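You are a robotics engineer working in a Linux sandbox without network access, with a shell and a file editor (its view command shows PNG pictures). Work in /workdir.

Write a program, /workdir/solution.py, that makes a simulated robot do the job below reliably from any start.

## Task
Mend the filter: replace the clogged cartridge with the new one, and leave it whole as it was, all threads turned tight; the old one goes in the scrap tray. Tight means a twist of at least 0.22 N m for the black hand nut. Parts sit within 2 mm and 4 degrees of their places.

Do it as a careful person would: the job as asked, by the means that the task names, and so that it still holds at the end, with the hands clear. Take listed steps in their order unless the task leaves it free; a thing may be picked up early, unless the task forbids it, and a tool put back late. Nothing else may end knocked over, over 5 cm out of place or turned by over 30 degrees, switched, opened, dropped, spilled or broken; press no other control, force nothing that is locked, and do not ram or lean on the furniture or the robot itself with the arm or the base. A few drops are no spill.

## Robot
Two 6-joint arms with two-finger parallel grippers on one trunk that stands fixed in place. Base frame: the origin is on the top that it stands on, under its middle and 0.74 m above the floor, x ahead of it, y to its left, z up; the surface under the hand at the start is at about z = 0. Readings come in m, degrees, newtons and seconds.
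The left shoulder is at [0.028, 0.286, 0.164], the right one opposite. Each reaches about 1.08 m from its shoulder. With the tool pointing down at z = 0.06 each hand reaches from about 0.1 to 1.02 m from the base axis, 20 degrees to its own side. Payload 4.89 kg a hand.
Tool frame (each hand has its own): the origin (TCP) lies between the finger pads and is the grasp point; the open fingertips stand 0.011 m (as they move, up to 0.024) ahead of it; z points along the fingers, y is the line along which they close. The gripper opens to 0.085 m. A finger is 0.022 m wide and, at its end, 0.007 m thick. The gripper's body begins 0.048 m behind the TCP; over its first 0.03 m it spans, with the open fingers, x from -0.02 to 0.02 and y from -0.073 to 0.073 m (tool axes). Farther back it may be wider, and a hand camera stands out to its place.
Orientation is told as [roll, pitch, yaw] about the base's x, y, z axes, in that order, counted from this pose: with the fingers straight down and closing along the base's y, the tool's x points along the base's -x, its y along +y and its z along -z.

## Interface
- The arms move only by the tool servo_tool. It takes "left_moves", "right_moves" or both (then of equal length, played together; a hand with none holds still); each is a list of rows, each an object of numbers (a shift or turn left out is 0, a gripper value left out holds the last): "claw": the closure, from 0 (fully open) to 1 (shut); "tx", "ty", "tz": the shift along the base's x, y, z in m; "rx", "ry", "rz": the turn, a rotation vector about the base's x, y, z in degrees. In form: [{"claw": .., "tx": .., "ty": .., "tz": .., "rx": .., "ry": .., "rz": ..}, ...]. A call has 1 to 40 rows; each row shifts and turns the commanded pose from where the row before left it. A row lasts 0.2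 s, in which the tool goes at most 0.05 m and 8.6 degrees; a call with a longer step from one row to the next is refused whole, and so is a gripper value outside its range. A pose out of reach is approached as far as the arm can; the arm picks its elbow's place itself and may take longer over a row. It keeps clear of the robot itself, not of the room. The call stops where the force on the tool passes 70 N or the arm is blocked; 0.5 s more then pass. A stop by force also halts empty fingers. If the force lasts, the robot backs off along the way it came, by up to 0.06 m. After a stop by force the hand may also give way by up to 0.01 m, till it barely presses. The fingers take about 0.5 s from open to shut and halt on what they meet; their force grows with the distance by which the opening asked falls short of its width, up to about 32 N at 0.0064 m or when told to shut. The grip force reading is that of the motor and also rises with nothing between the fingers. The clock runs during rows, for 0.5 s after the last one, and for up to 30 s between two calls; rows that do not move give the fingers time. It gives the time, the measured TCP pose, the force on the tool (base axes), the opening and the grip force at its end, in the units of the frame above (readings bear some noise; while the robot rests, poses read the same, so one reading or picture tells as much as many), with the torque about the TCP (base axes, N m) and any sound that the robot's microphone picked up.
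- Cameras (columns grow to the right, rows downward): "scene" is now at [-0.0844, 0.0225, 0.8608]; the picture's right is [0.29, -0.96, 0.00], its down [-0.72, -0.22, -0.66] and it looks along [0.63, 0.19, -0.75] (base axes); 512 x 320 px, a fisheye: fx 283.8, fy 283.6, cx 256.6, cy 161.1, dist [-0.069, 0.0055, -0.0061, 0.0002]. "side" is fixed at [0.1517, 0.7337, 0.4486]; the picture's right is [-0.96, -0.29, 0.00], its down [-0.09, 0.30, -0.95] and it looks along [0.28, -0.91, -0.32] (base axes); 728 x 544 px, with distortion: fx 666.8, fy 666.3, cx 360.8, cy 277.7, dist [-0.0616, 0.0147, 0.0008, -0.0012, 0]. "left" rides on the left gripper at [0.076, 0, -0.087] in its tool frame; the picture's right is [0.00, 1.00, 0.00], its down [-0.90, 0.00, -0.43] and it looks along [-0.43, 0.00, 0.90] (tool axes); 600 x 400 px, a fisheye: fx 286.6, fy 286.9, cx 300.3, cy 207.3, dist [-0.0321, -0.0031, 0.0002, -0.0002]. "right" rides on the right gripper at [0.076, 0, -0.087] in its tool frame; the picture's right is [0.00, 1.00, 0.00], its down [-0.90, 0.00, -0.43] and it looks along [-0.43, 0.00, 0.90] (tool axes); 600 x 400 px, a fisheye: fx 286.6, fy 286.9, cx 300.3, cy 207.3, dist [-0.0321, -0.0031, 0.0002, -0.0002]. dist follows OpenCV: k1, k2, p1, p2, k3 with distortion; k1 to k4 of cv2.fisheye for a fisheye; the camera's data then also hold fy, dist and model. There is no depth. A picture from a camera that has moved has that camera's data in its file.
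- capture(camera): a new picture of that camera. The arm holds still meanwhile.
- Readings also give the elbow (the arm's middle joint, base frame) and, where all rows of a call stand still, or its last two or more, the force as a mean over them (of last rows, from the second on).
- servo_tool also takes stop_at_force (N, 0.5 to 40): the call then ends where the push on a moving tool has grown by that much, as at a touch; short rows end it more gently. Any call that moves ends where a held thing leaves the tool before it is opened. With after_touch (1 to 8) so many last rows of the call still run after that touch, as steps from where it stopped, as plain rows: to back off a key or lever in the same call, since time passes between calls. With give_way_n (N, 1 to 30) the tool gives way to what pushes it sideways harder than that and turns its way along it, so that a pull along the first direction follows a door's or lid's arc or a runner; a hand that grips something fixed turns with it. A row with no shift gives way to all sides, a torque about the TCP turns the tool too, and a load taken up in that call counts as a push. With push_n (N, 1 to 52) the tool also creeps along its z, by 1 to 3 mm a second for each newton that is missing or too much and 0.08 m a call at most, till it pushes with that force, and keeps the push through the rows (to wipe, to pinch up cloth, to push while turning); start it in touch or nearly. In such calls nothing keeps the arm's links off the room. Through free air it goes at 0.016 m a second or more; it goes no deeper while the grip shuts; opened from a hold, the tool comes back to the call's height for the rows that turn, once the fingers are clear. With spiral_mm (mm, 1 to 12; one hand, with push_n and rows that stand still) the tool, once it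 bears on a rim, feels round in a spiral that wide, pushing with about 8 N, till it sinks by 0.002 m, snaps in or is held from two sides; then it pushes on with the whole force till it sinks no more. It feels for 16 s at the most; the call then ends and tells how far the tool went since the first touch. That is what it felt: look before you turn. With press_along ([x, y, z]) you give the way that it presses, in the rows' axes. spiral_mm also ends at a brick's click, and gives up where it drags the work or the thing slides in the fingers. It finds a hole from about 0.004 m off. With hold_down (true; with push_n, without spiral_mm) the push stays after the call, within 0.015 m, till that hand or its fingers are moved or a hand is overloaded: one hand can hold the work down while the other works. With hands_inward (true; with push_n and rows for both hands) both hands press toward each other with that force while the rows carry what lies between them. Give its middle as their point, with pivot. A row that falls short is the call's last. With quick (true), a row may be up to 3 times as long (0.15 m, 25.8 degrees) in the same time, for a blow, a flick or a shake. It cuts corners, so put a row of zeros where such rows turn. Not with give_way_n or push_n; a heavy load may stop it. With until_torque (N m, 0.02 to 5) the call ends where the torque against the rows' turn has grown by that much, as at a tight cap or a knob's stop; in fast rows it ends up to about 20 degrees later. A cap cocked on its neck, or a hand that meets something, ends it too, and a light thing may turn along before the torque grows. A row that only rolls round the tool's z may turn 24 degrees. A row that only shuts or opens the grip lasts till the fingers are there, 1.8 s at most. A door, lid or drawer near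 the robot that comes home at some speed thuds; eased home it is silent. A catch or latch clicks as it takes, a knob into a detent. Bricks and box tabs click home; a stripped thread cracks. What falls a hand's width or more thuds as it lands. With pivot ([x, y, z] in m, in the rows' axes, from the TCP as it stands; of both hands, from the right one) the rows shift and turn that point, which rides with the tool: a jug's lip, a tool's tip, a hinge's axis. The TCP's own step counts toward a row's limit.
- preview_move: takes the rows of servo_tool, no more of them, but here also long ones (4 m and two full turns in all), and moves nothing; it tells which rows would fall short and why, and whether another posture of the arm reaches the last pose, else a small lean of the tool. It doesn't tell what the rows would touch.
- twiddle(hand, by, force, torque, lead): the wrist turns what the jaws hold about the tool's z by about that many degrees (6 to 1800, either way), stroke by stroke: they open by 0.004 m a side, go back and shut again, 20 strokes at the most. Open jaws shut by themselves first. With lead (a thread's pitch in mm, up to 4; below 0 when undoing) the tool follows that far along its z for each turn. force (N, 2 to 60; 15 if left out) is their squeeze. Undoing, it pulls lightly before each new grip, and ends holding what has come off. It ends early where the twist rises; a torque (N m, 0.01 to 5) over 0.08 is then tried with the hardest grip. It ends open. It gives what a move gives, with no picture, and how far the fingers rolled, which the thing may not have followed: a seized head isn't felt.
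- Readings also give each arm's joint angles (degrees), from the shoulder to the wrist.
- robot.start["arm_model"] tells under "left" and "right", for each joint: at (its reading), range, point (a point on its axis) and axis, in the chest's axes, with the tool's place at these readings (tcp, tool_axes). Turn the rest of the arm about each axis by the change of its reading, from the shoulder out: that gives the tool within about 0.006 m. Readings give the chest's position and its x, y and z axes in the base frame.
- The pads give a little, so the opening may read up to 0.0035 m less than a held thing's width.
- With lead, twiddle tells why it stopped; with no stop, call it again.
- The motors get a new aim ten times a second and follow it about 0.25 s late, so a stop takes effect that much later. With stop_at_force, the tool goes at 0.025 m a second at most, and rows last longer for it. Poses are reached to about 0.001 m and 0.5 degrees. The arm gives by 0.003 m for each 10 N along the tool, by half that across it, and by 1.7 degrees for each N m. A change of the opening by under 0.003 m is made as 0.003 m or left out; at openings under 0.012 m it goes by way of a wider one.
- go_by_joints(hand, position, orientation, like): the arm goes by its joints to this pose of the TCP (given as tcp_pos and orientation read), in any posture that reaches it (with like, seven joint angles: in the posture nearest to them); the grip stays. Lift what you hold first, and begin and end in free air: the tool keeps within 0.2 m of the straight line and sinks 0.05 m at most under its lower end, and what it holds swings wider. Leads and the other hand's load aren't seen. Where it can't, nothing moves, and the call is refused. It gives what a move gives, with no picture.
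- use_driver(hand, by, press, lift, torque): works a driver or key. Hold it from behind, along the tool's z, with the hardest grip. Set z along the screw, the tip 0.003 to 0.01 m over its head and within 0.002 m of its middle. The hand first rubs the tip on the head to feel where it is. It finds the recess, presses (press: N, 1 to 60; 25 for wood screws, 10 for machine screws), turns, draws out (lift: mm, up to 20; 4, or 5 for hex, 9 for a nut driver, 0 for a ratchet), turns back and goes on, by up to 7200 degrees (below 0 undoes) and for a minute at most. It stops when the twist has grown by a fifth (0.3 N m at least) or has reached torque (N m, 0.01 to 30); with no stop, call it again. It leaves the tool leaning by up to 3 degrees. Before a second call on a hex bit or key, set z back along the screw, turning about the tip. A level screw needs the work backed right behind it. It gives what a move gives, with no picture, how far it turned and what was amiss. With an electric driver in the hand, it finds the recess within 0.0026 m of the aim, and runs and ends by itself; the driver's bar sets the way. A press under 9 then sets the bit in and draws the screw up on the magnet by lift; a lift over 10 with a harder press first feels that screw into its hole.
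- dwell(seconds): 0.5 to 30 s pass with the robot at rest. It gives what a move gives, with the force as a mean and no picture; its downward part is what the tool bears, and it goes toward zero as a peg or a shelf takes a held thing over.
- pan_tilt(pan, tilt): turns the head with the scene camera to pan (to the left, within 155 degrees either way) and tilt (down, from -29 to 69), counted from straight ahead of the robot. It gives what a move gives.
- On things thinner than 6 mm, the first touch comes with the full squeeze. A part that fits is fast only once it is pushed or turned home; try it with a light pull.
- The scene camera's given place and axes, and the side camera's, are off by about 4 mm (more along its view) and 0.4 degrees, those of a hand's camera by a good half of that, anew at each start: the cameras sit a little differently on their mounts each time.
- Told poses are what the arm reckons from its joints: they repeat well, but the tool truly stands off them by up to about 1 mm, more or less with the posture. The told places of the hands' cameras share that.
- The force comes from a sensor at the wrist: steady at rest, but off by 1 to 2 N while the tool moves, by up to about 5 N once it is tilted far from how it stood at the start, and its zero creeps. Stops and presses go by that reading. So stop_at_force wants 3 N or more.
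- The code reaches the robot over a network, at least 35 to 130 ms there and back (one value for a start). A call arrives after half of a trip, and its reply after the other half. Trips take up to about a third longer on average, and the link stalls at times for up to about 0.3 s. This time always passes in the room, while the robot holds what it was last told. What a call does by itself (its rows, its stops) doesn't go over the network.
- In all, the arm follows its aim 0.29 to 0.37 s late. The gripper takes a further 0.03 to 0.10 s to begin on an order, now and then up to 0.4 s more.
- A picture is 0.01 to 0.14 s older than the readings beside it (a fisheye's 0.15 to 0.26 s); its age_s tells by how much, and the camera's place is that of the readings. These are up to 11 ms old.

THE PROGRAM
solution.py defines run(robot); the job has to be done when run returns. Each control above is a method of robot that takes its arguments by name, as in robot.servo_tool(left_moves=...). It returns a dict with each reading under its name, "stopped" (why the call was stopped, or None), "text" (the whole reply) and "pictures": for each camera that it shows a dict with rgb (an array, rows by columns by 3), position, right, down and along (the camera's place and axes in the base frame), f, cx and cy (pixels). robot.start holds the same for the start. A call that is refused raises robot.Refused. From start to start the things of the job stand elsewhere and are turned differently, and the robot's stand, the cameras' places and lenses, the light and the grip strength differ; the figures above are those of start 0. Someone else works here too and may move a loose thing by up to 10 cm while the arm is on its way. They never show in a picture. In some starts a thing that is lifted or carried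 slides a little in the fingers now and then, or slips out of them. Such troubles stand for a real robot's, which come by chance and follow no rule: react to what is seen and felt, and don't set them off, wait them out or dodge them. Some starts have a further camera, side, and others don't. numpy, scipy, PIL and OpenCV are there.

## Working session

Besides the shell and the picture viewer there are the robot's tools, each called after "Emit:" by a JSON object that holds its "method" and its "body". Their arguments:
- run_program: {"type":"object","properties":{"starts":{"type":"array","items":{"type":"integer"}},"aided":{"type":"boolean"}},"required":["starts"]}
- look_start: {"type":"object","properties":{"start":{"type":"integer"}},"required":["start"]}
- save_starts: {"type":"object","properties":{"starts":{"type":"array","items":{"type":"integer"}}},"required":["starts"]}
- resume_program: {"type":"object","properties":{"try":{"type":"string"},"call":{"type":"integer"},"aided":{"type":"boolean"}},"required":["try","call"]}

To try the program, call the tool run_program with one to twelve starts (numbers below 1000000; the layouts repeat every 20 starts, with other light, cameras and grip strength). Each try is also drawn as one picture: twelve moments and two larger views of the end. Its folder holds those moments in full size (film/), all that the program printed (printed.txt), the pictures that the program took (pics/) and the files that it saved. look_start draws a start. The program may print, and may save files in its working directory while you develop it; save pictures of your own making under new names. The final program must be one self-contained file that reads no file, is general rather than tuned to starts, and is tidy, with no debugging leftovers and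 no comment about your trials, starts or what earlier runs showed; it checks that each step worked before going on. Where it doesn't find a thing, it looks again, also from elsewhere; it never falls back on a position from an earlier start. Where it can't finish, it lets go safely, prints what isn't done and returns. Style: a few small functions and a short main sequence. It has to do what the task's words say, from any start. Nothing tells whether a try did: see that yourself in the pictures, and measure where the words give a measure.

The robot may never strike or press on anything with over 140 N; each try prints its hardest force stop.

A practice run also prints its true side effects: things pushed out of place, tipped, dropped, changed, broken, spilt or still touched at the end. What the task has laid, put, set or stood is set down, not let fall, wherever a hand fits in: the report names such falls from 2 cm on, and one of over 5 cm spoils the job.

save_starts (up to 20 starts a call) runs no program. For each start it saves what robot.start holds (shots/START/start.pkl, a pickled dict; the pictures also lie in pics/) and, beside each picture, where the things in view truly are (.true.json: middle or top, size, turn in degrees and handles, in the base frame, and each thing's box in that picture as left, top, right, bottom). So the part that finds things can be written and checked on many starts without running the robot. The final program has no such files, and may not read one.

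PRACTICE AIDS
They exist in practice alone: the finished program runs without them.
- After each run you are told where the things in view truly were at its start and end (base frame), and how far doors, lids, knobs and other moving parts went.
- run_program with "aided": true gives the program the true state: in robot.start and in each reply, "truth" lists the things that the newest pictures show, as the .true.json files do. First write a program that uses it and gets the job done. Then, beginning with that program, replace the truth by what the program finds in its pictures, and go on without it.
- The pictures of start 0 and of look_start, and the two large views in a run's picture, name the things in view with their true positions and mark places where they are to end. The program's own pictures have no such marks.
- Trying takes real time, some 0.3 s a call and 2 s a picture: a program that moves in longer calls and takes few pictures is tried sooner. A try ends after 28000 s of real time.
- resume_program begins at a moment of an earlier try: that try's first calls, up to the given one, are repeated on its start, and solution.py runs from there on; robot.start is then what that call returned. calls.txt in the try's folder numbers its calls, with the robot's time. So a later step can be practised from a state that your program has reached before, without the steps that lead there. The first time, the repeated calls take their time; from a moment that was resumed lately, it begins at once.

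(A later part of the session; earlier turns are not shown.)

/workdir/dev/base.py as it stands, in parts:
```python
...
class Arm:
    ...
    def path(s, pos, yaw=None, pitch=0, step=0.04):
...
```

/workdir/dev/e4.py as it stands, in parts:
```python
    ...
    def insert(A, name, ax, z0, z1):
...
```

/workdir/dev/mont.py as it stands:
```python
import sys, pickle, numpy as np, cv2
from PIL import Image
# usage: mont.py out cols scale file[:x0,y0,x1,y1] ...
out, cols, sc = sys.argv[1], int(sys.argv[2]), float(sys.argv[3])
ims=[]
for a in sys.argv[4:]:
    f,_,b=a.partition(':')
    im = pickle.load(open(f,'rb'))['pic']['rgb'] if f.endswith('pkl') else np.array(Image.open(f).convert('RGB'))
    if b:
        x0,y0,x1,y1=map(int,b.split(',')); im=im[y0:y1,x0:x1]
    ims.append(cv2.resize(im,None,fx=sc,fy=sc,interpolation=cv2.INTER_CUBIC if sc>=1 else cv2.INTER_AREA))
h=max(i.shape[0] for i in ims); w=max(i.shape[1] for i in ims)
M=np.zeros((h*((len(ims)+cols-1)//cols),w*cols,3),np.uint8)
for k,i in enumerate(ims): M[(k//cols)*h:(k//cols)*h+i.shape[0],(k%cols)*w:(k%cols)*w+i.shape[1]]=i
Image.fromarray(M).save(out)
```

Emit:
{"method": "run_program", "body": {"starts": [1,2,7], "aided": true}}

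```text
start 1: the program ran to its end; ended at 256 s after 159 calls; force stops 0; side effects: none; picture: runs/005_start1/film.png
truly, at the start (base frame, m): water filter head middle [0.356, -0.036, 0.076], turned -138.0 degrees; new cartridge middle [0.271, 0.211, 0.057], turned -55.0 degrees; clear filter bell middle [0.356, -0.036, 0.083], turned -138.0 degrees; black hand nut middle [0.356, -0.036, 0.144], turned -138.0 degrees; clogged cartridge middle [0.356, -0.036, 0.079], turned -138.0 degrees; scrap tray top [0.312, -0.25, 0.003], turned -110.0 degrees; water filter leaflet middle [0.568, 0.058, 0.133], turned -91.0 degrees; scrap tray middle [0.312, -0.25, 0.015], turned -110.0 degrees; small green board middle [0.313, 0.219, 0.005], turned -89.0 degrees
truly, at the end (base frame, m): water filter head middle [0.356, -0.036, 0.076], turned -138.0 degrees; new cartridge middle [0.356, -0.035, 0.079], turned -79.0 degrees; clear filter bell middle [0.356, -0.036, 0.09], turned -139.0 degrees; black hand nut middle [0.356, -0.036, 0.152], turned 38.0 degrees; clogged cartridge middle [0.312, -0.25, 0.051], turned -166.0 degrees; scrap tray top [0.312, -0.25, 0.003], turned -110.0 degrees; water filter leaflet middle [0.568, 0.058, 0.133], turned -91.0 degrees; scrap tray middle [0.312, -0.25, 0.015], turned -110.0 degrees; small green board middle [0.313, 0.219, 0.005], turned -89.0 degrees; tall coffee glass middle [0.435, -0.62, 0.066], turned -90.0 degrees; glass holder middle [0.34, -0.597, 0.035], turned -90.0 degrees; white serving board middle [0.315, -0.6, 0.005], turned -90.0 degrees; blue saucer middle [0.22, -0.6, 0.018], turned -90.0 degrees
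 -0.03] w 0.0577 g 28.6
   bell in2 t 213.3 at [ 0.356 -0.037  0.091] tilt 2 yaw -138.0 in tool [-0.2 -0.4 42.7] w 0.0577 g 28.6
   bell done t 215.9 at [ 0.356 -0.036  0.09 ] tilt 2 yaw -138.0 in tool [ -0.4  -0.1 110.8] w 0.0853 g 0.1
   nut hover t 219.7 at [ 0.211 -0.04   0.011] tilt 0 yaw 76.0 in tool [ -0.9   1.  108.5] w 0.0847 g 0.1
   nut at t 221.1 at [ 0.211 -0.04   0.011] tilt 0 yaw 76.0 in tool [-0.1  0.  15.3] w 0.0847 g 0.1
   nut grip t 223.2 at [ 0.211 -0.04   0.011] tilt 0 yaw 76.0 in tool [ 0.  -0.2 16. ] w 0.0371 g 28.1
   nut held t 227.3 at [ 0.357 -0.036  0.177] tilt 0 yaw 89.0 in tool [-0.2  0.2 16.6] w 0.0371 g 28.5
   TEXT 231.2 [ 0.3551 -0.0356  0.1686] stopped in row 11 (left hand): the force on the tool changed by as much as was asked
in t 231.2 pos [ 0.3551 -0.0356  0.1686] ori [  0.   -0.1 -42.7] F [-0.3  0.3  0.9] T [-0.06 -0.02 -0.01] w 0.0371 g 29.0
   nut in t 231.2 at [ 0.356 -0.036  0.152] tilt 0 yaw 90.0 in tool [-1.   0.3 16.6] w 0.0371 g 29.0
   TEXT 233.4 [ 0.3552 -0.0355  0.1683] stopped in row 4 (left hand): the torque grew by the amount asked; the commanded pose is now the measured one
on t 233.4 pos [ 0.3552 -0.0355  0.1683] ori [  0.1  -0.1 -70.2] F [0.1 1.  1.1] T [-0.09  0.   -0.43] w 0.0368 g 28.0
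total 0
   nut snug t 233.4 at [ 0.356 -0.036  0.152] tilt 0 yaw 64.0 in tool [-0.8  0.5 16.3] w 0.0368 g 28.0
    [  0.1  -0.1 -67.1] [ 0.   -0.08  0.09] [-0.3 -0.1 -0.2]
    [  0.1  -0.1 -69.3] [-0.08 -0.08  0.1 ] [-0.6  0.6 -0.5]
    [  0.1  -0.1 -71.2] [-0.05  0.04  0.1 ] [ 0.3  0.2 -0.5]
    [  0.1  -0.1 -73.3] [-0.07  0.01  0.14] [-0.2  0.5  0.2]
    [  0.1  -0.2 -75.3] [ 0.05 -0.03  0.13] [-0.3 -0.6 -0.2]
    [  0.1  -0.2 -77.3] [-0.12 -0.07  0.12] [-0.5  0.8 -0.4]
    [  0.1  -0.2 -79.3] [-0.05  0.03  0.13] [ 0.   0.4 -0.1]
    [  0.1  -0.2 -81.3] [-0.06 -0.02  0.14] [-0.4  0.4 -0.1]
    [  0.1  -0.2 -83.2] [-0.03 -0.04  0.11] [-0.3  0.3 -0.1]
    [  0.1  -0.2 -85.3] [ 0.02 -0.09  0.13] [-0.7 -0.1  0.5]
    [  0.1  -0.2 -87.5] [-0.08 -0.03  0.2 ] [-0.2  0.5 -0.5]
    [  0.1  -0.3 -89.4] [ 0.02 -0.03  0.22] [-0.6 -0.2  0.3]
    [  0.1  -0.3 -91.5] [-0.04 -0.02  0.24] [-0.4  0.3 -0.2]
    [  0.1  -0.3 -93.5] [-0.05 -0.04  0.25] [-0.4  0.1 -0.5]
    [  0.1  -0.3 -95.5] [ 0.   -0.03  0.4 ] [-0.6 -0.1  0.1]
[('water filter head', -138.0, [0.356, -0.036, 0.076]), ('black hand nut', 38.0, [0.356, -0.036, 0.152])]
   nut done t 255.9 at [ 0.356 -0.036  0.152] tilt 0 yaw 38.0 in tool [-0.6  0.5 48.2] w 0.0853 g 0.1

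start 2: the program ran to its end; ended at 155 s after 89 calls; force stops 0; side effects: none; picture: runs/005_start2/film.png
truly, at the start (base frame, m): water filter head middle [0.236, -0.066, 0.076], turned -61.0 degrees; new cartridge middle [0.373, 0.081, 0.057], turned 47.0 degrees; clear filter bell middle [0.236, -0.066, 0.083], turned -61.0 degrees; black hand nut middle [0.236, -0.066, 0.144], turned -61.0 degrees; clogged cartridge middle [0.236, -0.066, 0.079], turned -61.0 degrees; scrap tray top [0.371, -0.302, 0.003], turned -63.0 degrees; water filter leaflet middle [0.614, 0.093, 0.133], turned -94.0 degrees; tall coffee glass middle [0.485, -0.67, 0.066], turned -90.0 degrees; glass holder middle [0.39, -0.647, 0.035], turned -90.0 degrees; white serving board middle [0.365, -0.65, 0.005], turned -90.0 degrees; small green board middle [0.34, 0.16, 0.005], turned -90.0 degrees
truly, at the end (base frame, m): water filter head middle [0.236, -0.066, 0.076], turned -61.0 degrees; new cartridge middle [0.373, 0.081, 0.057], turned 47.0 degrees; clear filter bell middle [0.18, 0.069, 0.051], turned -56.0 degrees; black hand nut middle [0.38, -0.09, 0.011], turned 177.0 degrees; clogged cartridge middle [0.236, -0.067, 0.079], turned -61.0 degrees; scrap tray top [0.371, -0.302, 0.003], turned -63.0 degrees; small green board middle [0.34, 0.16, 0.005], turned -90.0 degrees; scrap tray middle [0.371, -0.302, 0.015], turned -63.0 degrees; water filter leaflet middle [0.614, 0.093, 0.133], turned -94.0 degrees
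3] T [ 0.02  0.01 -0.02] w 0.0381 g 39.9
pull t 81.7 pos [ 0.236  -0.0663  0.1662] ori [  0.1  -0.3 100.9] F [ 0.  -0.4 -6.3] T [-0.02 -0.04 -0.02] w 0.0381 g 39.5
   nut pull t 81.7 at [ 0.236 -0.066  0.151] tilt 0 yaw 11.0 in tool [-0.3 -0.1 15.2] w 0.0381 g 39.5
turned t 90.7 pos [ 0.2362 -0.0664  0.1677] ori [  0.1  -0.3 101. ] F [-0.2 -0.5  0. ] T [ 0.07 -0.02  0.  ] w 0.0372 g 40.0
pull t 92.3 pos [ 0.2364 -0.0662  0.1692] ori [  0.1  -0.3 101. ] F [ 0.4 -0.7 -0.8] T [0.09 0.05 0.  ] w 0.0372 g 39.9
   nut pull t 92.3 at [ 0.236 -0.067  0.153] tilt 0 yaw -37.0 in tool [ 0.7  0.5 16.1] w 0.0372 g 39.9
   nut off t 92.3 at [ 0.236 -0.066  0.153] tilt 0 yaw -37.0 in tool [-0.2  0.3 16.2] w 0.0372 g 39.9
   nut held t 98.0 at [ 0.38  -0.09   0.178] tilt 0 yaw 177.0 in tool [ 0.6  0.3 15.4] w 0.0372 g 40.1
   TEXT 103.8 [ 0.3807 -0.0904  0.0263] stopped in row 15 (left hand): the force on the tool changed by as much as was asked
down t 103.8 pos [ 0.3807 -0.0904  0.0263] ori [  0.2   0.2 -45.3] F [ 0.4 -0.4  1.2] T [0.02 0.03 0.  ] w 0.0372 g 39.9
   bell hover t 110.4 at [ 0.236 -0.066  0.083] tilt 0 yaw -61.0 in tool [ -0.4   0.4 100.4] w 0.0852 g 0.1
   bell at t 111.7 at [ 0.236 -0.066  0.083] tilt 0 yaw -61.0 in tool [ 0.4  0.  43.7] w 0.0852 g 0.1
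   bell grip t 113.6 at [ 0.236 -0.066  0.083] tilt 0 yaw -61.0 in tool [ 0.3 -0.1 43.8] w 0.0576 g 39.5
   bell held t 117.7 at [0.18  0.07  0.218] tilt 0 yaw -56.0 in tool [ 0.2  0.1 43.4] w 0.0576 g 39.4
   TEXT 123.3 [0.1804 0.0698 0.0945] stopped in row 15 (left hand): the force on the tool changed by as much as was asked
down t 123.3 pos [0.1804 0.0698 0.0945] ori [ -0.1  -0.1 -50.1] F [-0.3 -0.7  0.3] T [ 0.11 -0.03  0.  ] w 0.0576 g 39.1
   old hover t 136.1 at [ 0.236 -0.066  0.079] tilt 0 yaw -61.0 in tool [ 0.2 -0.5 96.5] w 0.0852 g 0.0
   old at t 137.3 at [ 0.236 -0.066  0.079] tilt 0 yaw -61.0 in tool [ 0.3  0.1 43. ] w 0.0852 g 0.0
   old grip t 139.5 at [ 0.236 -0.066  0.079] tilt 0 yaw -61.0 in tool [ 0.   0.1 43.2] w 0.0405 g 39.5
   TEXT 141.2 [ 0.2359 -0.0663  0.217 ] stopped in row 5 (right hand): the held thing left the tool; the commanded pose is now the measured one
LOST t 141.2 pos [ 0.2359 -0.0663  0.217 ] ori [ 0.  -0.2 43.9] F [-1.  -0.2 -0.3] T [ 0.03 -0.13 -0.01] w 0.0 g 32.7
{'new cartridge': array([0.373, 0.081, 0.057]), 'clear filter bell': array([0.18 , 0.069, 0.051]), 'black hand nut': array([ 0.38 , -0.09 ,  0.011]), 'clogged cartridge': array([ 0.236, -0.067,  0.079])}

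start 7: the program ran to its end; ended at 324 s after 182 calls; force stops 0; side effects: none; picture: runs/005_start7/film.png
truly, at the start (base frame, m): water filter head middle [0.404, 0.003, 0.076], turned -107.0 degrees; new cartridge middle [0.39, 0.173, 0.057], turned 77.0 degrees; clear filter bell middle [0.404, 0.003, 0.083], turned -107.0 degrees; black hand nut middle [0.404, 0.003, 0.144], turned -107.0 degrees; clogged cartridge middle [0.404, 0.003, 0.079], turned -107.0 degrees; scrap tray top [0.338, -0.225, 0.003], turned -74.0 degrees; water filter leaflet middle [0.619, 0.046, 0.133], turned -88.0 degrees; small green board middle [0.346, 0.213, 0.005], turned -97.0 degrees; scrap tray middle [0.338, -0.225, 0.015], turned -74.0 degrees
truly, at the end (base frame, m): water filter head middle [0.404, 0.003, 0.076], turned -133.0 degrees; new cartridge middle [0.404, 0.003, 0.079], turned 34.0 degrees; clear filter bell middle [0.404, 0.003, 0.083], turned -133.0 degrees; black hand nut middle [0.404, 0.003, 0.145], turned 73.0 degrees; clogged cartridge middle [0.338, -0.225, 0.051], turned -131.0 degrees; scrap tray top [0.338, -0.225, 0.003], turned -74.0 degrees; water filter leaflet middle [0.619, 0.046, 0.133], turned -88.0 degrees; small green board middle [0.346, 0.213, 0.005], turned -97.0 degrees; scrap tray middle [0.338, -0.225, 0.015], turned -74.0 degrees; glass holder middle [0.39, -0.597, 0.035], turned -90.0 degrees; tall coffee glass middle [0.485, -0.62, 0.066], turned -90.0 degrees; white serving board middle [0.365, -0.6, 0.005], turned -90.0 degrees; blue saucer middle [0.27, -0.6, 0.018], turned -90.0 degrees
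F [3.3 0.7 2.1] T [-0.19  0.06  0.05] w 0.0382 g 38.7
on t 256.9 pos [0.4042 0.0028 0.1626] ori [  0.1  -0.2 179.8] F [3.1 0.  2.1] T [0.02 0.   0.04] w 0.0367 g 39.2
on t 265.5 pos [0.404  0.0026 0.1607] ori [ -0.1  -0.2 179.7] F [ 0.1  0.7 -0.1] T [-0.03 -0.01  0.05] w 0.0374 g 38.8
on t 278.0 pos [0.4044 0.0028 0.1595] ori [  0.2  -0.3 179.8] F [ 4.  -1.2  0.3] T [ 0.03 -0.04  0.05] w 0.0374 g 38.5
   TEXT 287.5 [0.4045 0.0027 0.1609] stopped in row 21 (left hand): the torque grew by the amount asked; the commanded pose is now the measured one
on t 287.5 pos [0.4045 0.0027 0.1609] ori [  0.   -0.6 -14.5] F [ 0.6 -1.1 -0.4] T [-0.03  0.09 -0.14] w 0.0371 g 38.4
total 2016
   nut snug t 287.5 at [0.404 0.002 0.145] tilt 0 yaw 117.0 in tool [ 0.4 -0.9 15.8] w 0.0371 g 38.4
    [  0.2  -0.7 -15.7] [-0.31 -0.09  0.01] [ 0.7 -0.2 -0.1]
    [  0.2  -0.7 -17.7] [ 0.31 -0.1   0.04] [ 0.4 -1.6 -0.5]
    [  0.3  -0.8 -19.6] [-0.55 -0.06 -0.01] [0.2 0.8 0. ]
    [  0.2  -0.8 -21.4] [-0.39  0.11  0.11] [0.2 0.6 0.1]
    [  0.2  -0.7 -23.5] [ 0.07 -0.07  0.19] [ 0.9 -1.  -0.4]
    [  0.2  -0.8 -25.4] [0.36 0.03 0.33] [ 0.2 -0.5  0.8]
    [  0.3  -0.8 -27.6] [ 0.52 -0.28  0.  ] [ 0.1 -1.6 -0.3]
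    [  0.2  -0.7 -29.6] [ 0.6  -0.31  0.19] [ 0.1 -1.6  0.1]
    [  0.1  -0.7 -31.6] [ 0.48 -0.34  0.07] [-2.2  0.1 -0.6]
    [  0.1  -0.7 -33.6] [0.12 0.08 0.24] [-1.  -2.8 -1.3]
    [  0.1  -0.8 -35.4] [ 0.02 -0.26  0.06] [-3.4 -1.7 -0.1]
    [  0.1  -0.5 -37.7] [ 0.21 -0.3  -0.09] [-2.1  1.3  0.1]
    [  0.   -0.6 -39.8] [ 0.01 -0.25  0.14] [-0.6  1.2 -0.2]
    [  0.   -0.6 -41.7] [-0.1  -0.22  0.14] [ 2.  -0.7 -4.6]
    [  0.   -0.6 -43.6] [ 0.44 -0.41 -0.04] [-2.7 -1.1 -0.2]
    [  0.1  -0.6 -45.8] [-0.29 -0.03  0.23] [ 1.3  0.4 -2.4]
    [  0.1  -0.6 -47.6] [-0.24  0.56  0.31] [-0.6 -1.4 -0.3]
    [  0.1  -0.4 -49.5] [-0.2   0.3   0.07] [-4.4  2.2 -0.3]
    [  0.   -0.5 -51.9] [ 0.19 -0.45  0.1 ] [-1.9  0.1 -0.1]
    [  0.   -0.4 -53.7] [-0.36  0.18  0.23] [ 1.7 -0.5 -2.9]
    [  0.   -0.4 -55.6] [-0.17  0.35  0.19] [ 0.2 -1.6 -1.5]
    [  0.   -0.4 -57.7] [ 0.17 -0.14 -0.04] [-2.8  0.1 -0.5]
    [  0.   -0.4 -59.5] [ 0.32 -0.39  0.08] [-3.2  1.  -0.2]
    [  0.   -0.6 -61.7] [ 0.21 -0.49  0.04] [-2.5  0.5 -0.3]
    [  0.   -0.5 -63.6] [ 0.19 -0.26  0.  ] [-3.2  0.5 -0.1]
[('water filter head', -133.0, [0.404, 0.003, 0.076]), ('black hand nut', 73.0, [0.404, 0.003, 0.145])]
   nut done t 324.1 at [0.404 0.003 0.145] tilt 0 yaw 73.0 in tool [ 0.  -0.6 55.1] w 0.0853 g 0.1
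```

```bash
cd /workdir; ls runs; grep -E "^(turned|pull|on|total)|^    \[|nut (pull|off|in|snug)" runs/005*/printed.txt | cut -c1-170; grep -E "MOVED|LOST|SHORT|held|spiral" runs/00[567]*/printed.txt | cut -c6-10,28-200
```

```text
002_start0
003_start0
004_start18
005_start1
005_start2
005_start7
runs/005_start1/printed.txt:turned t 38.0 pos [ 0.3556 -0.0361  0.1615] ori [  0.   -0.1 113.1] F [0.2 0.1 0.1] T [ 0.    0.01 -0.02] w 0.038 g 28.5
runs/005_start1/printed.txt:turned t 46.2 pos [ 0.3555 -0.0361  0.1627] ori [ -0.2  -0.3 113.1] F [ 0.7  0.1 -0.3] T [ 0.    0.03 -0.03] w 0.0368 g 28.4
runs/005_start1/printed.txt:turned t 55.1 pos [ 0.3556 -0.036   0.1636] ori [  0.   -0.3 113.3] F [ 0.2  0.2 -1. ] T [-0.02 -0.04 -0.02] w 0.0377 g 29.1
runs/005_start1/printed.txt:turned t 64.2 pos [ 0.3557 -0.036   0.1649] ori [  0.   -0.2 113.4] F [-0.1  0.3 -0.8] T [-0.04 -0.05 -0.04] w 0.0377 g 28.7
runs/005_start1/printed.txt:turned t 72.0 pos [ 0.3556 -0.036   0.1661] ori [ -0.1  -0.4 113.2] F [ 0.2  0.1 -0.3] T [-0.01 -0.04 -0.03] w 0.0371 g 28.6
runs/005_start1/printed.txt:turned t 79.9 pos [ 0.3555 -0.0361  0.1666] ori [ -0.1  -0.2 113.4] F [ 0.3  0.2 -0.1] T [-0.05 -0.04 -0.03] w 0.038 g 28.4
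runs/005_start1/printed.txt:pull t 81.4 pos [ 0.3555 -0.0361  0.1666] ori [ -0.1  -0.2 113.4] F [ 0.   0.2 -3.3] T [-0.06 -0.04 -0.01] w 0.038 g 29.2
runs/005_start1/printed.txt:   nut pull t 81.4 at [ 0.356 -0.036  0.151] tilt 0 yaw -67.0 in tool [ 0.1 -0.5 15.6] w 0.038 g 29.2
runs/005_start1/printed.txt:turned t 90.4 pos [ 0.3556 -0.036   0.1678] ori [ -0.1  -0.2 113.5] F [-0.3  0.8 -0.3] T [-0.09 -0.04 -0.02] w 0.0371 g 28.5
runs/005_start1/printed.txt:pull t 91.9 pos [ 0.3555 -0.0359  0.1692] ori [ -0.1  -0.1 113.5] F [-0.6  0.4 -1. ] T [-0.04 -0.08 -0.02] w 0.0371 g 29.2
runs/005_start1/printed.txt:   nut pull t 91.9 at [ 0.355 -0.036  0.153] tilt 0 yaw -115.0 in tool [-0.1  0.5 16.1] w 0.0371 g 29.2
runs/005_start1/printed.txt:   nut off t 91.9 at [ 0.355 -0.036  0.153] tilt 0 yaw -115.0 in tool [-0.1  0.5 16.1] w 0.0371 g 29.2
runs/005_start1/printed.txt:   nut in t 231.2 at [ 0.356 -0.036  0.152] tilt 0 yaw 90.0 in tool [-1.   0.3 16.6] w 0.0371 g 29.0
runs/005_start1/printed.txt:on t 233.4 pos [ 0.3552 -0.0355  0.1683] ori [  0.1  -0.1 -70.2] F [0.1 1.  1.1] T [-0.09  0.   -0.43] w 0.0368 g 28.0
runs/005_start1/printed.txt:total 0
runs/005_start1/printed.txt:   nut snug t 233.4 at [ 0.356 -0.036  0.152] tilt 0 yaw 64.0 in tool [-0.8  0.5 16.3] w 0.0368 g 28.0
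runs/005_start1/printed.txt:    [  0.1  -0.1 -67.1] [ 0.   -0.08  0.09] [-0.3 -0.1 -0.2]
runs/005_start1/printed.txt:    [  0.1  -0.1 -69.3] [-0.08 -0.08  0.1 ] [-0.6  0.6 -0.5]
runs/005_start1/printed.txt:    [  0.1  -0.1 -71.2] [-0.05  0.04  0.1 ] [ 0.3  0.2 -0.5]
runs/005_start1/printed.txt:    [  0.1  -0.1 -73.3] [-0.07  0.01  0.14] [-0.2  0.5  0.2]
runs/005_start1/printed.txt:    [  0.1  -0.2 -75.3] [ 0.05 -0.03  0.13] [-0.3 -0.6 -0.2]
runs/005_start1/printed.txt:    [  0.1  -0.2 -77.3] [-0.12 -0.07  0.12] [-0.5  0.8 -0.4]
runs/005_start1/printed.txt:    [  0.1  -0.2 -79.3] [-0.05  0.03  0.13] [ 0.   0.4 -0.1]
runs/005_start1/printed.txt:    [  0.1  -0.2 -81.3] [-0.06 -0.02  0.14] [-0.4  0.4 -0.1]
runs/005_start1/printed.txt:    [  0.1  -0.2 -83.2] [-0.03 -0.04  0.11] [-0.3  0.3 -0.1]
runs/005_start1/printed.txt:    [  0.1  -0.2 -85.3] [ 0.02 -0.09  0.13] [-0.7 -0.1  0.5]
runs/005_start1/printed.txt:    [  0.1  -0.2 -87.5] [-0.08 -0.03  0.2 ] [-0.2  0.5 -0.5]
runs/005_start1/printed.txt:    [  0.1  -0.3 -89.4] [ 0.02 -0.03  0.22] [-0.6 -0.2  0.3]
runs/005_start1/printed.txt:    [  0.1  -0.3 -91.5] [-0.04 -0.02  0.24] [-0.4  0.3 -0.2]
runs/005_start1/printed.txt:    [  0.1  -0.3 -93.5] [-0.05 -0.04  0.25] [-0.4  0.1 -0.5]
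runs/005_start1/printed.txt:    [  0.1  -0.3 -95.5] [ 0.   -0.03  0.4 ] [-0.6 -0.1  0.1]
runs/005_start2/printed.txt:turned t 40.5 pos [ 0.2363 -0.0657  0.161 ] ori [  0.1   0.  100.9] F [ 0.1 -0.3  0. ] T [ 0.02 -0.01 -0.02] w 0.0381 g 40.2
runs/005_start2/printed.txt:turned t 48.4 pos [ 0.2362 -0.0661  0.1624] ori [  0.2  -0.2 101.1] F [-0.5 -0.3  0.1] T [ 0.03 -0.05 -0.03] w 0.0372 g 39.9
runs/005_start2/printed.txt:turned t 56.4 pos [ 0.2362 -0.0663  0.1637] ori [  0.   -0.3 101. ] F [ 0.1 -0.3  0.1] T [ 0.04  0.04 -0.03] w 0.0375 g 39.8
runs/005_start2/printed.txt:turned t 64.3 pos [ 0.2363 -0.0663  0.165 ] ori [  0.2  -0.1 100.9] F [-0.5 -0.3 -0.6] T [ 0.01 -0.07 -0.03] w 0.0375 g 39.7
runs/005_start2/printed.txt:turned t 72.2 pos [ 0.2364 -0.0665  0.1651] ori [  0.   -0.1 100.8] F [ 0.1 -0.2  0. ] T [ 0.01  0.   -0.03] w 0.0372 g 39.4
runs/005_start2/printed.txt:turned t 80.1 pos [ 0.236  -0.0663  0.1662] ori [  0.1  -0.3 100.9] F [-0.2  0.1 -0.3] T [ 0.02  0.01 -0.02] w 0.0381 g 39.9
runs/005_start2/printed.txt:pull t 81.7 pos [ 0.236  -0.0663  0.1662] ori [  0.1  -0.3 100.9] F [ 0.  -0.4 -6.3] T [-0.02 -0.04 -0.02] w 0.0381 g 39.5
runs/005_start2/printed.txt:   nut pull t 81.7 at [ 0.236 -0.066  0.151] tilt 0 yaw 11.0 in tool [-0.3 -0.1 15.2] w 0.0381 g 39.5
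runs/005_start2/printed.txt:turned t 90.7 pos [ 0.2362 -0.0664  0.1677] ori [  0.1  -0.3 101. ] F [-0.2 -0.5  0. ] T [ 0.07 -0.02  0.  ] w 0.0372 g 40.0
runs/005_start2/printed.txt:pull t 92.3 pos [ 0.2364 -0.0662  0.1692] ori [  0.1  -0.3 101. ] F [ 0.4 -0.7 -0.8] T [0.09 0.05 0.  ] w 0.0372 g 39.9
runs/005_start2/printed.txt:   nut pull t 92.3 at [ 0.236 -0.067  0.153] tilt 0 yaw -37.0 in tool [ 0.7  0.5 16.1] w 0.0372 g 39.9
runs/005_start2/printed.txt:   nut off t 92.3 at [ 0.236 -0.066  0.153] tilt 0 yaw -37.0 in tool [-0.2  0.3 16.2] w 0.0372 g 39.9
runs/005_start7/printed.txt:turned t 37.0 pos [0.4043 0.0035 0.1614] ori [  0.   -0.2 119.9] F [ 3.8 -0.2 -0.2] T [ 0.    0.09 -0.04] w 0.0374 g 38.8
runs/005_start7/printed.txt:turned t 44.9 pos [0.4042 0.0037 0.1624] ori [  0.2  -0.3 119.8] F [ 1.1  0.1 -0.1] T [ 0.03  0.03 -0.02] w 0.0374 g 38.6
runs/005_start7/printed.txt:turned t 52.7 pos [0.4047 0.0031 0.1637] ori [  0.   -0.1 119.6] F [3.  3.8 0.1] T [-0.04  0.05 -0.03] w 0.0371 g 38.4
runs/005_start7/printed.txt:turned t 60.9 pos [0.404  0.0039 0.1653] ori [  0.   -0.3 119.5] F [4.7 6.2 0.8] T [ 0.14  0.08 -0.01] w 0.0382 g 39.3
runs/005_start7/printed.txt:turned t 69.0 pos [0.404  0.0029 0.1654] ori [  0.1  -0.3 119.8] F [2.7 6.1 0.4] T [ 0.09  0.06 -0.05] w 0.0371 g 38.5
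runs/005_start7/printed.txt:turned t 78.0 pos [0.4038 0.0025 0.1658] ori [  0.1  -0.3 119.7] F [ 6.3  5.5 -0.8] T [ 0.17  0.08 -0.03] w 0.0374 g 39.3
runs/005_start7/printed.txt:pull t 79.4 pos [0.4038 0.0024 0.1658] ori [  0.1  -0.3 119.7] F [ 4.1  5.2 -3. ] T [0.15 0.02 0.  ] w 0.0374 g 38.6
runs/005_start7/printed.txt:   nut pull t 79.4 at [0.404 0.001 0.151] tilt 0 yaw -37.0 in tool [ 1.3  0.4 14.7] w 0.0374 g 38.6
runs/005_start7/printed.txt:turned t 89.0 pos [0.4034 0.0032 0.1689] ori [ -0.2  -0.3 119.6] F [ 2.4  5.9 -0.2] T [ 0.21 -0.03  0.  ] w 0.0374 g 38.5
runs/005_start7/printed.txt:pull t 90.4 pos [0.4034 0.0033 0.1698] ori [ -0.2  -0.2 119.6] F [ 3.7  5.6 -1.2] T [ 0.14  0.   -0.01] w 0.0374 g 38.1
runs/005_start7/printed.txt:   nut pull t 90.4 at [0.404 0.002 0.154] tilt 0 yaw -85.0 in tool [ 1.4  0.1 15.7] w 0.0374 g 38.1
runs/005_start7/printed.txt:   nut off t 90.4 at [0.404 0.002 0.154] tilt 0 yaw -85.0 in tool [ 1.4  0.1 15.7] w 0.0374 g 38.1
runs/005_start7/printed.txt:   nut in t 220.3 at [0.404 0.002 0.152] tilt 0 yaw 119.0 in tool [-0.1 -0.6 15.6] w 0.0374 g 39.2
runs/005_start7/printed.txt:on t 223.7 pos [0.4044 0.0026 0.1672] ori [  0.1  -0.2 180. ] F [ 3.3 -0.7 -0.2] T [0.02 0.01 0.05] w 0.0374 g 38.3
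runs/005_start7/printed.txt:on t 232.3 pos [0.4041 0.0028 0.1659] ori [  0.2  -0.4 179.7] F [-0.2  0.8  2.6] T [0.03 0.04 0.04] w 0.0374 g 38.8
runs/005_start7/printed.txt:on t 240.5 pos [0.4043 0.0028 0.1645] ori [  0.   -0.3 179.9] F [ 0.3  0.  -0.4] T [0.08 0.01 0.04] w 0.0371 g 38.1
runs/005_start7/printed.txt:on t 247.9 pos [0.4044 0.0027 0.1636] ori [  0.2  -0.2 179.9] F [3.3 0.7 2.1] T [-0.19  0.06  0.05] w 0.0382 g 38.7
runs/005_start7/printed.txt:on t 256.9 pos [0.4042 0.0028 0.1626] ori [  0.1  -0.2 179.8] F [3.1 0.  2.1] T [0.02 0.   0.04] w 0.0367 g 39.2
runs/005_start7/printed.txt:on t 265.5 pos [0.404  0.0026 0.1607] ori [ -0.1  -0.2 179.7] F [ 0.1  0.7 -0.1] T [-0.03 -0.01  0.05] w 0.0374 g 38.8
runs/005_start7/printed.txt:on t 278.0 pos [0.4044 0.0028 0.1595] ori [  0.2  -0.3 179.8] F [ 4.  -1.2  0.3] T [ 0.03 -0.04  0.05] w 0.0374 g 38.5
runs/005_start7/printed.txt:on t 287.5 pos [0.4045 0.0027 0.1609] ori [  0.   -0.6 -14.5] F [ 0.6 -1.1 -0.4] T [-0.03  0.09 -0.14] w 0.0371 g 38.4
runs/005_start7/printed.txt:total 2016
runs/005_start7/printed.txt:   nut snug t 287.5 at [0.404 0.002 0.145] tilt 0 yaw 117.0 in tool [ 0.4 -0.9 15.8] w 0.0371 g 38.4
runs/005_start7/printed.txt:    [  0.2  -0.7 -15.7] [-0.31 -0.09  0.01] [ 0.7 -0.2 -0.1]
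runs/005_start7/printed.txt:    [  0.2  -0.7 -17.7] [ 0.31 -0.1   0.04] [ 0.4 -1.6 -0.5]
runs/005_start7/printed.txt:    [  0.3  -0.8 -19.6] [-0.55 -0.06 -0.01] [0.2 0.8 0. ]
runs/005_start7/printed.txt:    [  0.2  -0.8 -21.4] [-0.39  0.11  0.11] [0.2 0.6 0.1]
runs/005_start7/printed.txt:    [  0.2  -0.7 -23.5] [ 0.07 -0.07  0.19] [ 0.9 -1.  -0.4]
runs/005_start7/printed.txt:    [  0.2  -0.8 -25.4] [0.36 0.03 0.33] [ 0.2 -0.5  0.8]
runs/005_start7/printed.txt:    [  0.3  -0.8 -27.6] [ 0.52 -0.28  0.  ] [ 0.1 -1.6 -0.3]
runs/005_start7/printed.txt:    [  0.2  -0.7 -29.6] [ 0.6  -0.31  0.19] [ 0.1 -1.6  0.1]
runs/005_start7/printed.txt:    [  0.1  -0.7 -31.6] [ 0.48 -0.34  0.07] [-2.2  0.1 -0.6]
runs/005_start7/printed.txt:    [  0.1  -0.7 -33.6] [0.12 0.08 0.24] [-1.  -2.8 -1.3]
runs/005_start7/printed.txt:    [  0.1  -0.8 -35.4] [ 0.02 -0.26  0.06] [-3.4 -1.7 -0.1]
runs/005_start7/printed.txt:    [  0.1  -0.5 -37.7] [ 0.21 -0.3  -0.09] [-2.1  1.3  0.1]
runs/005_start7/printed.txt:    [  0.   -0.6 -39.8] [ 0.01 -0.25  0.14] [-0.6  1.2 -0.2]
runs/005_start7/printed.txt:    [  0.   -0.6 -41.7] [-0.1  -0.22  0.14] [ 2.  -0.7 -4.6]
runs/005_start7/printed.txt:    [  0.   -0.6 -43.6] [ 0.44 -0.41 -0.04] [-2.7 -1.1 -0.2]
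runs/005_start7/printed.txt:    [  0.1  -0.6 -45.8] [-0.29 -0.03  0.23] [ 1.3  0.4 -2.4]
runs/005_start7/printed.txt:    [  0.1  -0.6 -47.6] [-0.24  0.56  0.31] [-0.6 -1.4 -0.3]
runs/005_start7/printed.txt:    [  0.1  -0.4 -49.5] [-0.2   0.3   0.07] [-4.4  2.2 -0.3]
runs/005_start7/printed.txt:    [  0.   -0.5 -51.9] [ 0.19 -0.45  0.1 ] [-1.9  0.1 -0.1]
runs/005_start7/printed.txt:    [  0.   -0.4 -53.7] [-0.36  0.18  0.23] [ 1.7 -0.5 -2.9]
runs/005_start7/printed.txt:    [  0.   -0.4 -55.6] [-0.17  0.35  0.19] [ 0.2 -1.6 -1.5]
runs/005_start7/printed.txt:    [  0.   -0.4 -57.7] [ 0.17 -0.14 -0.04] [-2.8  0.1 -0.5]
runs/005_start7/printed.txt:    [  0.   -0.4 -59.5] [ 0.32 -0.39  0.08] [-3.2  1.  -0.2]
runs/005_start7/printed.txt:    [  0.   -0.6 -61.7] [ 0.21 -0.49  0.04] [-2.5  0.5 -0.3]
runs/005_start7/printed.txt:    [  0.   -0.5 -63.6] [ 0.19 -0.26  0.  ] [-3.2  0.5 -0.1]
005_s:   nut held t 98.1 at [ 0.21  -0.04   0.178] tilt 0 yaw 76.0 in tool [ 0.2 -0.2 15.7] w 0.0371 g 28.7
005_s:   bell held t 117.8 at [0.19  0.081 0.217] tilt 0 yaw -143.0 in tool [ 0.8  0.6 44.2] w 0.0577 g 28.3
005_s:   old held t 143.9 at [ 0.312 -0.25   0.214] tilt 0 yaw -166.0 in tool [ 0.1 -0.1 42.6] w 0.0415 g 28.4
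005_s:   new held t 168.9 at [ 0.355 -0.036  0.216] tilt 0 yaw -80.0 in tool [ 1.2 -0.4 42.3] w 0.0415 g 29.1
005_s:   bell held t 195.1 at [ 0.355 -0.035  0.218] tilt 1 yaw -138.0 in tool [ 1.4  0.2 43.8] w 0.0577 g 28.7
005_s:   TEXT 213.3 [ 0.3556 -0.0367  0.1337] the left tool went since the first touch: [-0.0015, 0.0004, -0.0003] | stopped in row 3 (left hand): it sank and bears again, or is 
005_s:spiral t 213.3 pos [ 0.3556 -0.0367  0.1337] ori [  0.6  -0.5 -42.4] F [ 1.4  1.1 -0.1] T [-0.09  0.01 -0.03] w 0.0577 g 28.6
005_s:   nut held t 227.3 at [ 0.357 -0.036  0.177] tilt 0 yaw 89.0 in tool [-0.2  0.2 16.6] w 0.0371 g 28.5
005_s:   nut held t 98.0 at [ 0.38  -0.09   0.178] tilt 0 yaw 177.0 in tool [ 0.6  0.3 15.4] w 0.0372 g 40.1
005_s:   bell held t 117.7 at [0.18  0.07  0.218] tilt 0 yaw -56.0 in tool [ 0.2  0.1 43.4] w 0.0576 g 39.4
005_s:   TEXT 141.2 [ 0.2359 -0.0663  0.217 ] stopped in row 5 (right hand): the held thing left the tool; the commanded pose is now the measured one
005_s:LOST t 141.2 pos [ 0.2359 -0.0663  0.217 ] ori [ 0.  -0.2 43.9] F [-1.  -0.2 -0.3] T [ 0.03 -0.13 -0.01] w 0.0 g 32.7
005_s:   nut held t 96.3 at [0.259 0.02  0.179] tilt 0 yaw 109.0 in tool [ 0.9 -0.5 16.3] w 0.0374 g 38.7
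005_s:   bell held t 115.4 at [ 0.22  -0.1    0.218] tilt 1 yaw -129.0 in tool [ 0.6 -0.1 43.1] w 0.058 g 38.3
005_s:   old held t 142.3 at [ 0.337 -0.225  0.215] tilt 1 yaw -131.0 in tool [ 0.9  0.2 43.3] w 0.0418 g 38.0
005_s:   new held t 165.7 at [0.404 0.002 0.215] tilt 0 yaw 59.0 in tool [-0.1 -0.5 43. ] w 0.0418 g 38.4
005_s:   bell held t 191.3 at [0.404 0.003 0.218] tilt 0 yaw -107.0 in tool [-0.3 -0.5 42.8] w 0.058 g 39.1
005_s:   nut held t 216.6 at [0.404 0.003 0.178] tilt 0 yaw 119.0 in tool [-0.5 -0.2 15.5] w 0.0374 g 38.5
```

```bash
cd /workdir; ls runs/005_start7/*.pkl | xargs -n1 basename | tr '\n' ' '; a=""; for r in 004_start18 005_start1 005_start7; do for f in 04_cal 06_cal 07_cal; do a="$a runs/$r/$f.pkl:190,60,410,300"; done; a="$a $(ls runs/$r/*bell_held.pkl | tail -1):190,110,410,350"; done; python3 dev/mont.py pics/m.png 4 1.6 $a
```

```text
01_svL.pkl 02_svR.pkl 03_svS.pkl 04_cal.pkl 05_cal.pkl 06_cal.pkl 07_cal.pkl 08_cal.pkl 09_cal.pkl 10_nut_at.pkl 11_nut_pull.pkl 12_nut_pull.pkl 13_nut_off.pkl 14_nut_held.pkl 15_bell_hover.pkl 16_bell_at.pkl 17_bell_grip.pkl 18_bell_held.pkl 19_old_hover.pkl 20_old_at.pkl 21_old_grip.pkl 22_tray.pkl 23_old_held.pkl 24_new_hover.pkl 25_new_at.pkl 26_new_grip.pkl 27_new_held.pkl 28_new_in.pkl 29_new_done.pkl 30_bell_hover.pkl 31_bell_at.pkl 32_bell_grip.pkl 33_bell_held.pkl 34_bell_in.pkl 35_bell_done.pkl 36_nut_hover.pkl 37_nut_at.pkl 38_nut_grip.pkl 39_nut_held.pkl 40_nut_in.pkl 41_nut_snug.pkl 42_x.pkl 43_nut_done.pkl 
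```

View /workdir/pics/m.png

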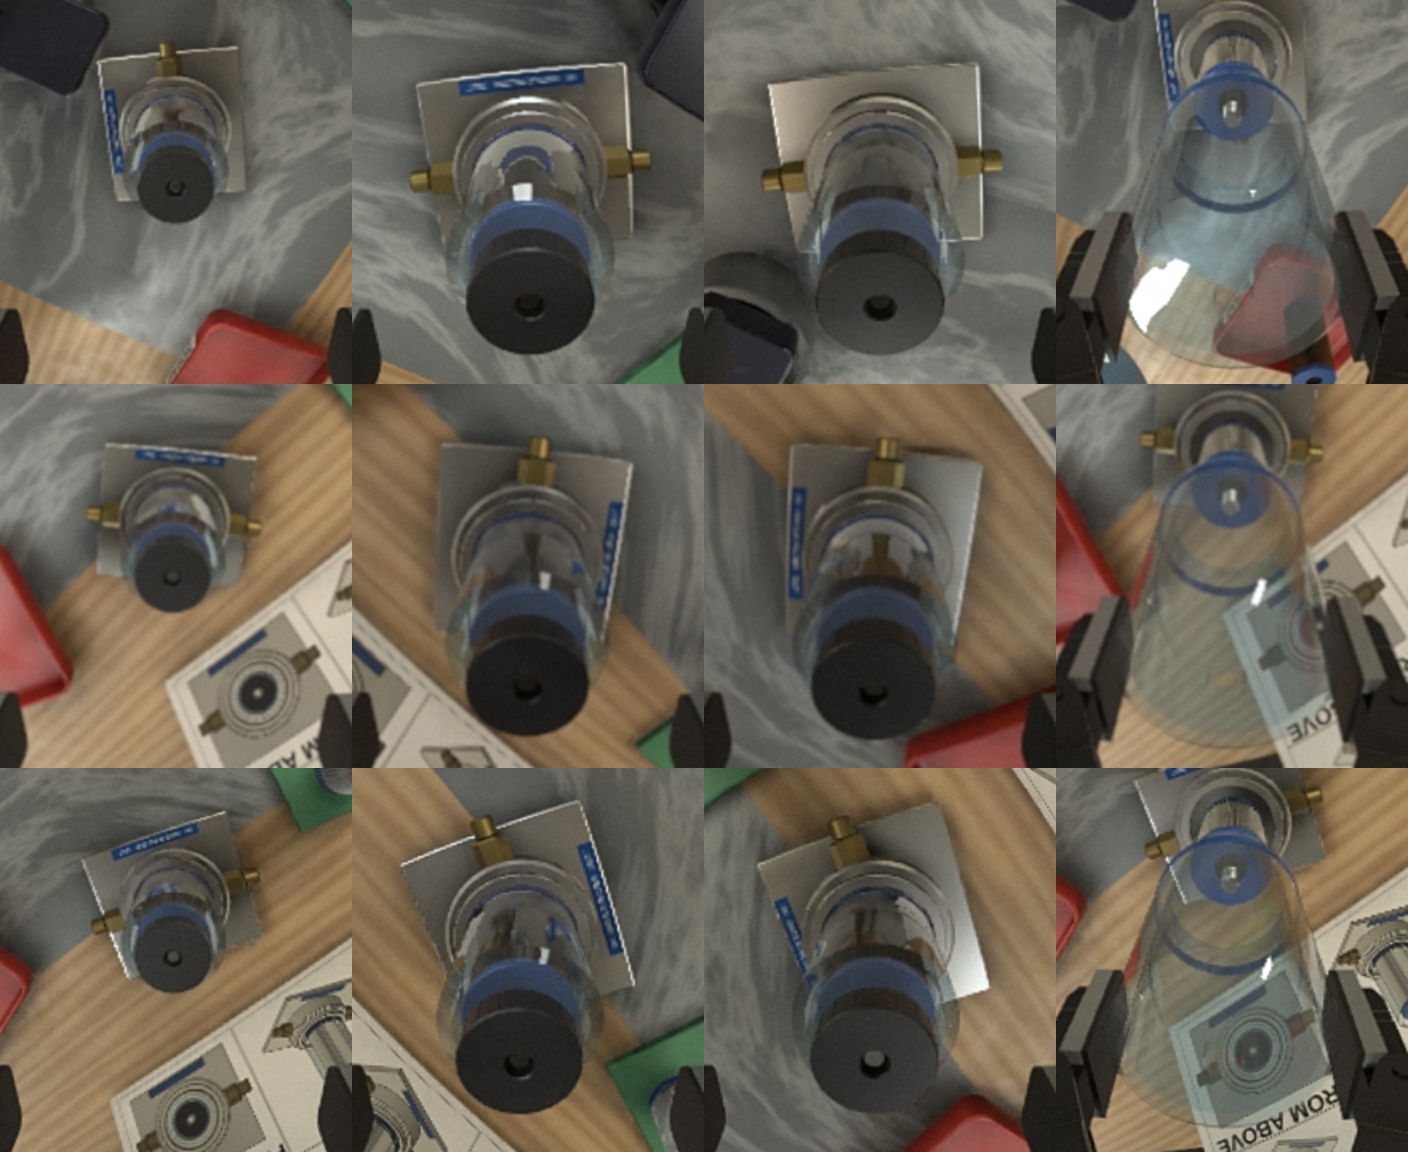

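```bash
cd /workdir; cat > dev/vis.py <<'E'
import cv2
import numpy as np
from scipy.optimize import least_squares
from scipy.spatial.transform import Rotation

UP = np.array([0.0, 0.0, 1.0])


def unit(v):
    return v / (np.linalg.norm(v, axis=-1, keepdims=True) + 1e-12)


class View:
    """A picture with its camera; mount corrects the camera's told place (m) and turn (rad)."""

    def __init__(self, picture, mount=np.zeros(6)):
        self.picture = picture
        self.remount(mount)
        rgb = cv2.GaussianBlur(picture["rgb"].astype(np.float32), (0, 0), 0.7)
        log = np.log(rgb + 12)
        greyish = (np.ptp(log, axis=2) < 0.25) & (rgb.min(axis=2) > 50)
        cast = np.median(log[greyish] - log[greyish].mean(axis=1, keepdims=True), axis=0)
        r, g, b = np.moveaxis(log - cast, 2, 0)
        self.tint = {"red": r - g, "green": g - np.maximum(r, b), "blue": b - np.maximum(r, g), "dark": -(r + g + b) / 3}
        r, g, b = np.moveaxis(rgb / np.exp(cast) / np.median(rgb[greyish]), 2, 0)
        self.level = {"blue": b - (r + g) / 2, "dark": -(r + g + b) / 3}

    def remount(self, mount):
        axes = np.array([self.picture[k] for k in ("right", "down", "along")])
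        self.eye = self.picture["position"] + mount[:3] @ axes
        self.axes = Rotation.from_rotvec(mount[3:]).as_matrix() @ axes

    def project(self, points):
        x, y, z = np.moveaxis((points - self.eye) @ self.axes.T, -1, 0)
        off = np.hypot(x, y) + 1e-9
        angle = np.arctan2(off, z)
        p = self.picture
        scale = angle * np.polyval([*p["dist"][::-1], 1], angle ** 2) / off
        scale[angle > 1.05] = 1e9
        return p["f"] * scale * x + p["cx"], p["fy"] * scale * y + p["cy"]

    def sample(self, image, points):
        """The image's values where the points show; NaN outside the picture."""
        from scipy.ndimage import map_coordinates
        u, v = self.project(points)
        return map_coordinates(image, [v, u], order=1, cval=np.nan)
E
cat > dev/m1.py <<'E'
import sys; sys.path.insert(0,'dev')
from vis import *
import pickle,glob
from PIL import Image
# overlay candidate rings on enlarged crops
def draw(f, c, rings, box, sc=4):
    d=pickle.load(open(f,'rb')); V=View(d['pic'])
    x0,y0,x1,y1=box
    im=cv2.resize(d['pic']['rgb'][y0:y1,x0:x1],None,fx=sc,fy=sc,interpolation=cv2.INTER_CUBIC)
    im=(255*(im/255.)**0.7).astype(np.uint8)
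    ph=np.radians(np.arange(0,360,15))
    for z,r in rings:
        u,v=V.project(np.c_[c[0]+r*np.cos(ph),c[1]+r*np.sin(ph),z+0*ph])
        for a,b in zip(u,v): cv2.circle(im,(int((a-x0+.5)*sc),int((b-y0+.5)*sc)),1,(255,0,0),-1)
    return im
d='runs/003_start0/'
a=draw(d+'old2.pkl',[.3402,-.03],[],(200,100,400,300))
b=draw(d+'head1.pkl',[.3402,-.03],[],(200,100,400,300))
c=draw(d+'old3s.pkl',[.3402,-.03],[],(340,335,440,435),8)
e=draw(d+'leaf.pkl',[.3402,-.03],[],(100,0,500,400),2)
Image.fromarray(np.vstack([np.hstack([a,b]),np.hstack([c,e])])).resize((1300,1300)).save('pics/m.png')
E
python3 dev/m1.py
```

```text
(no output)
```

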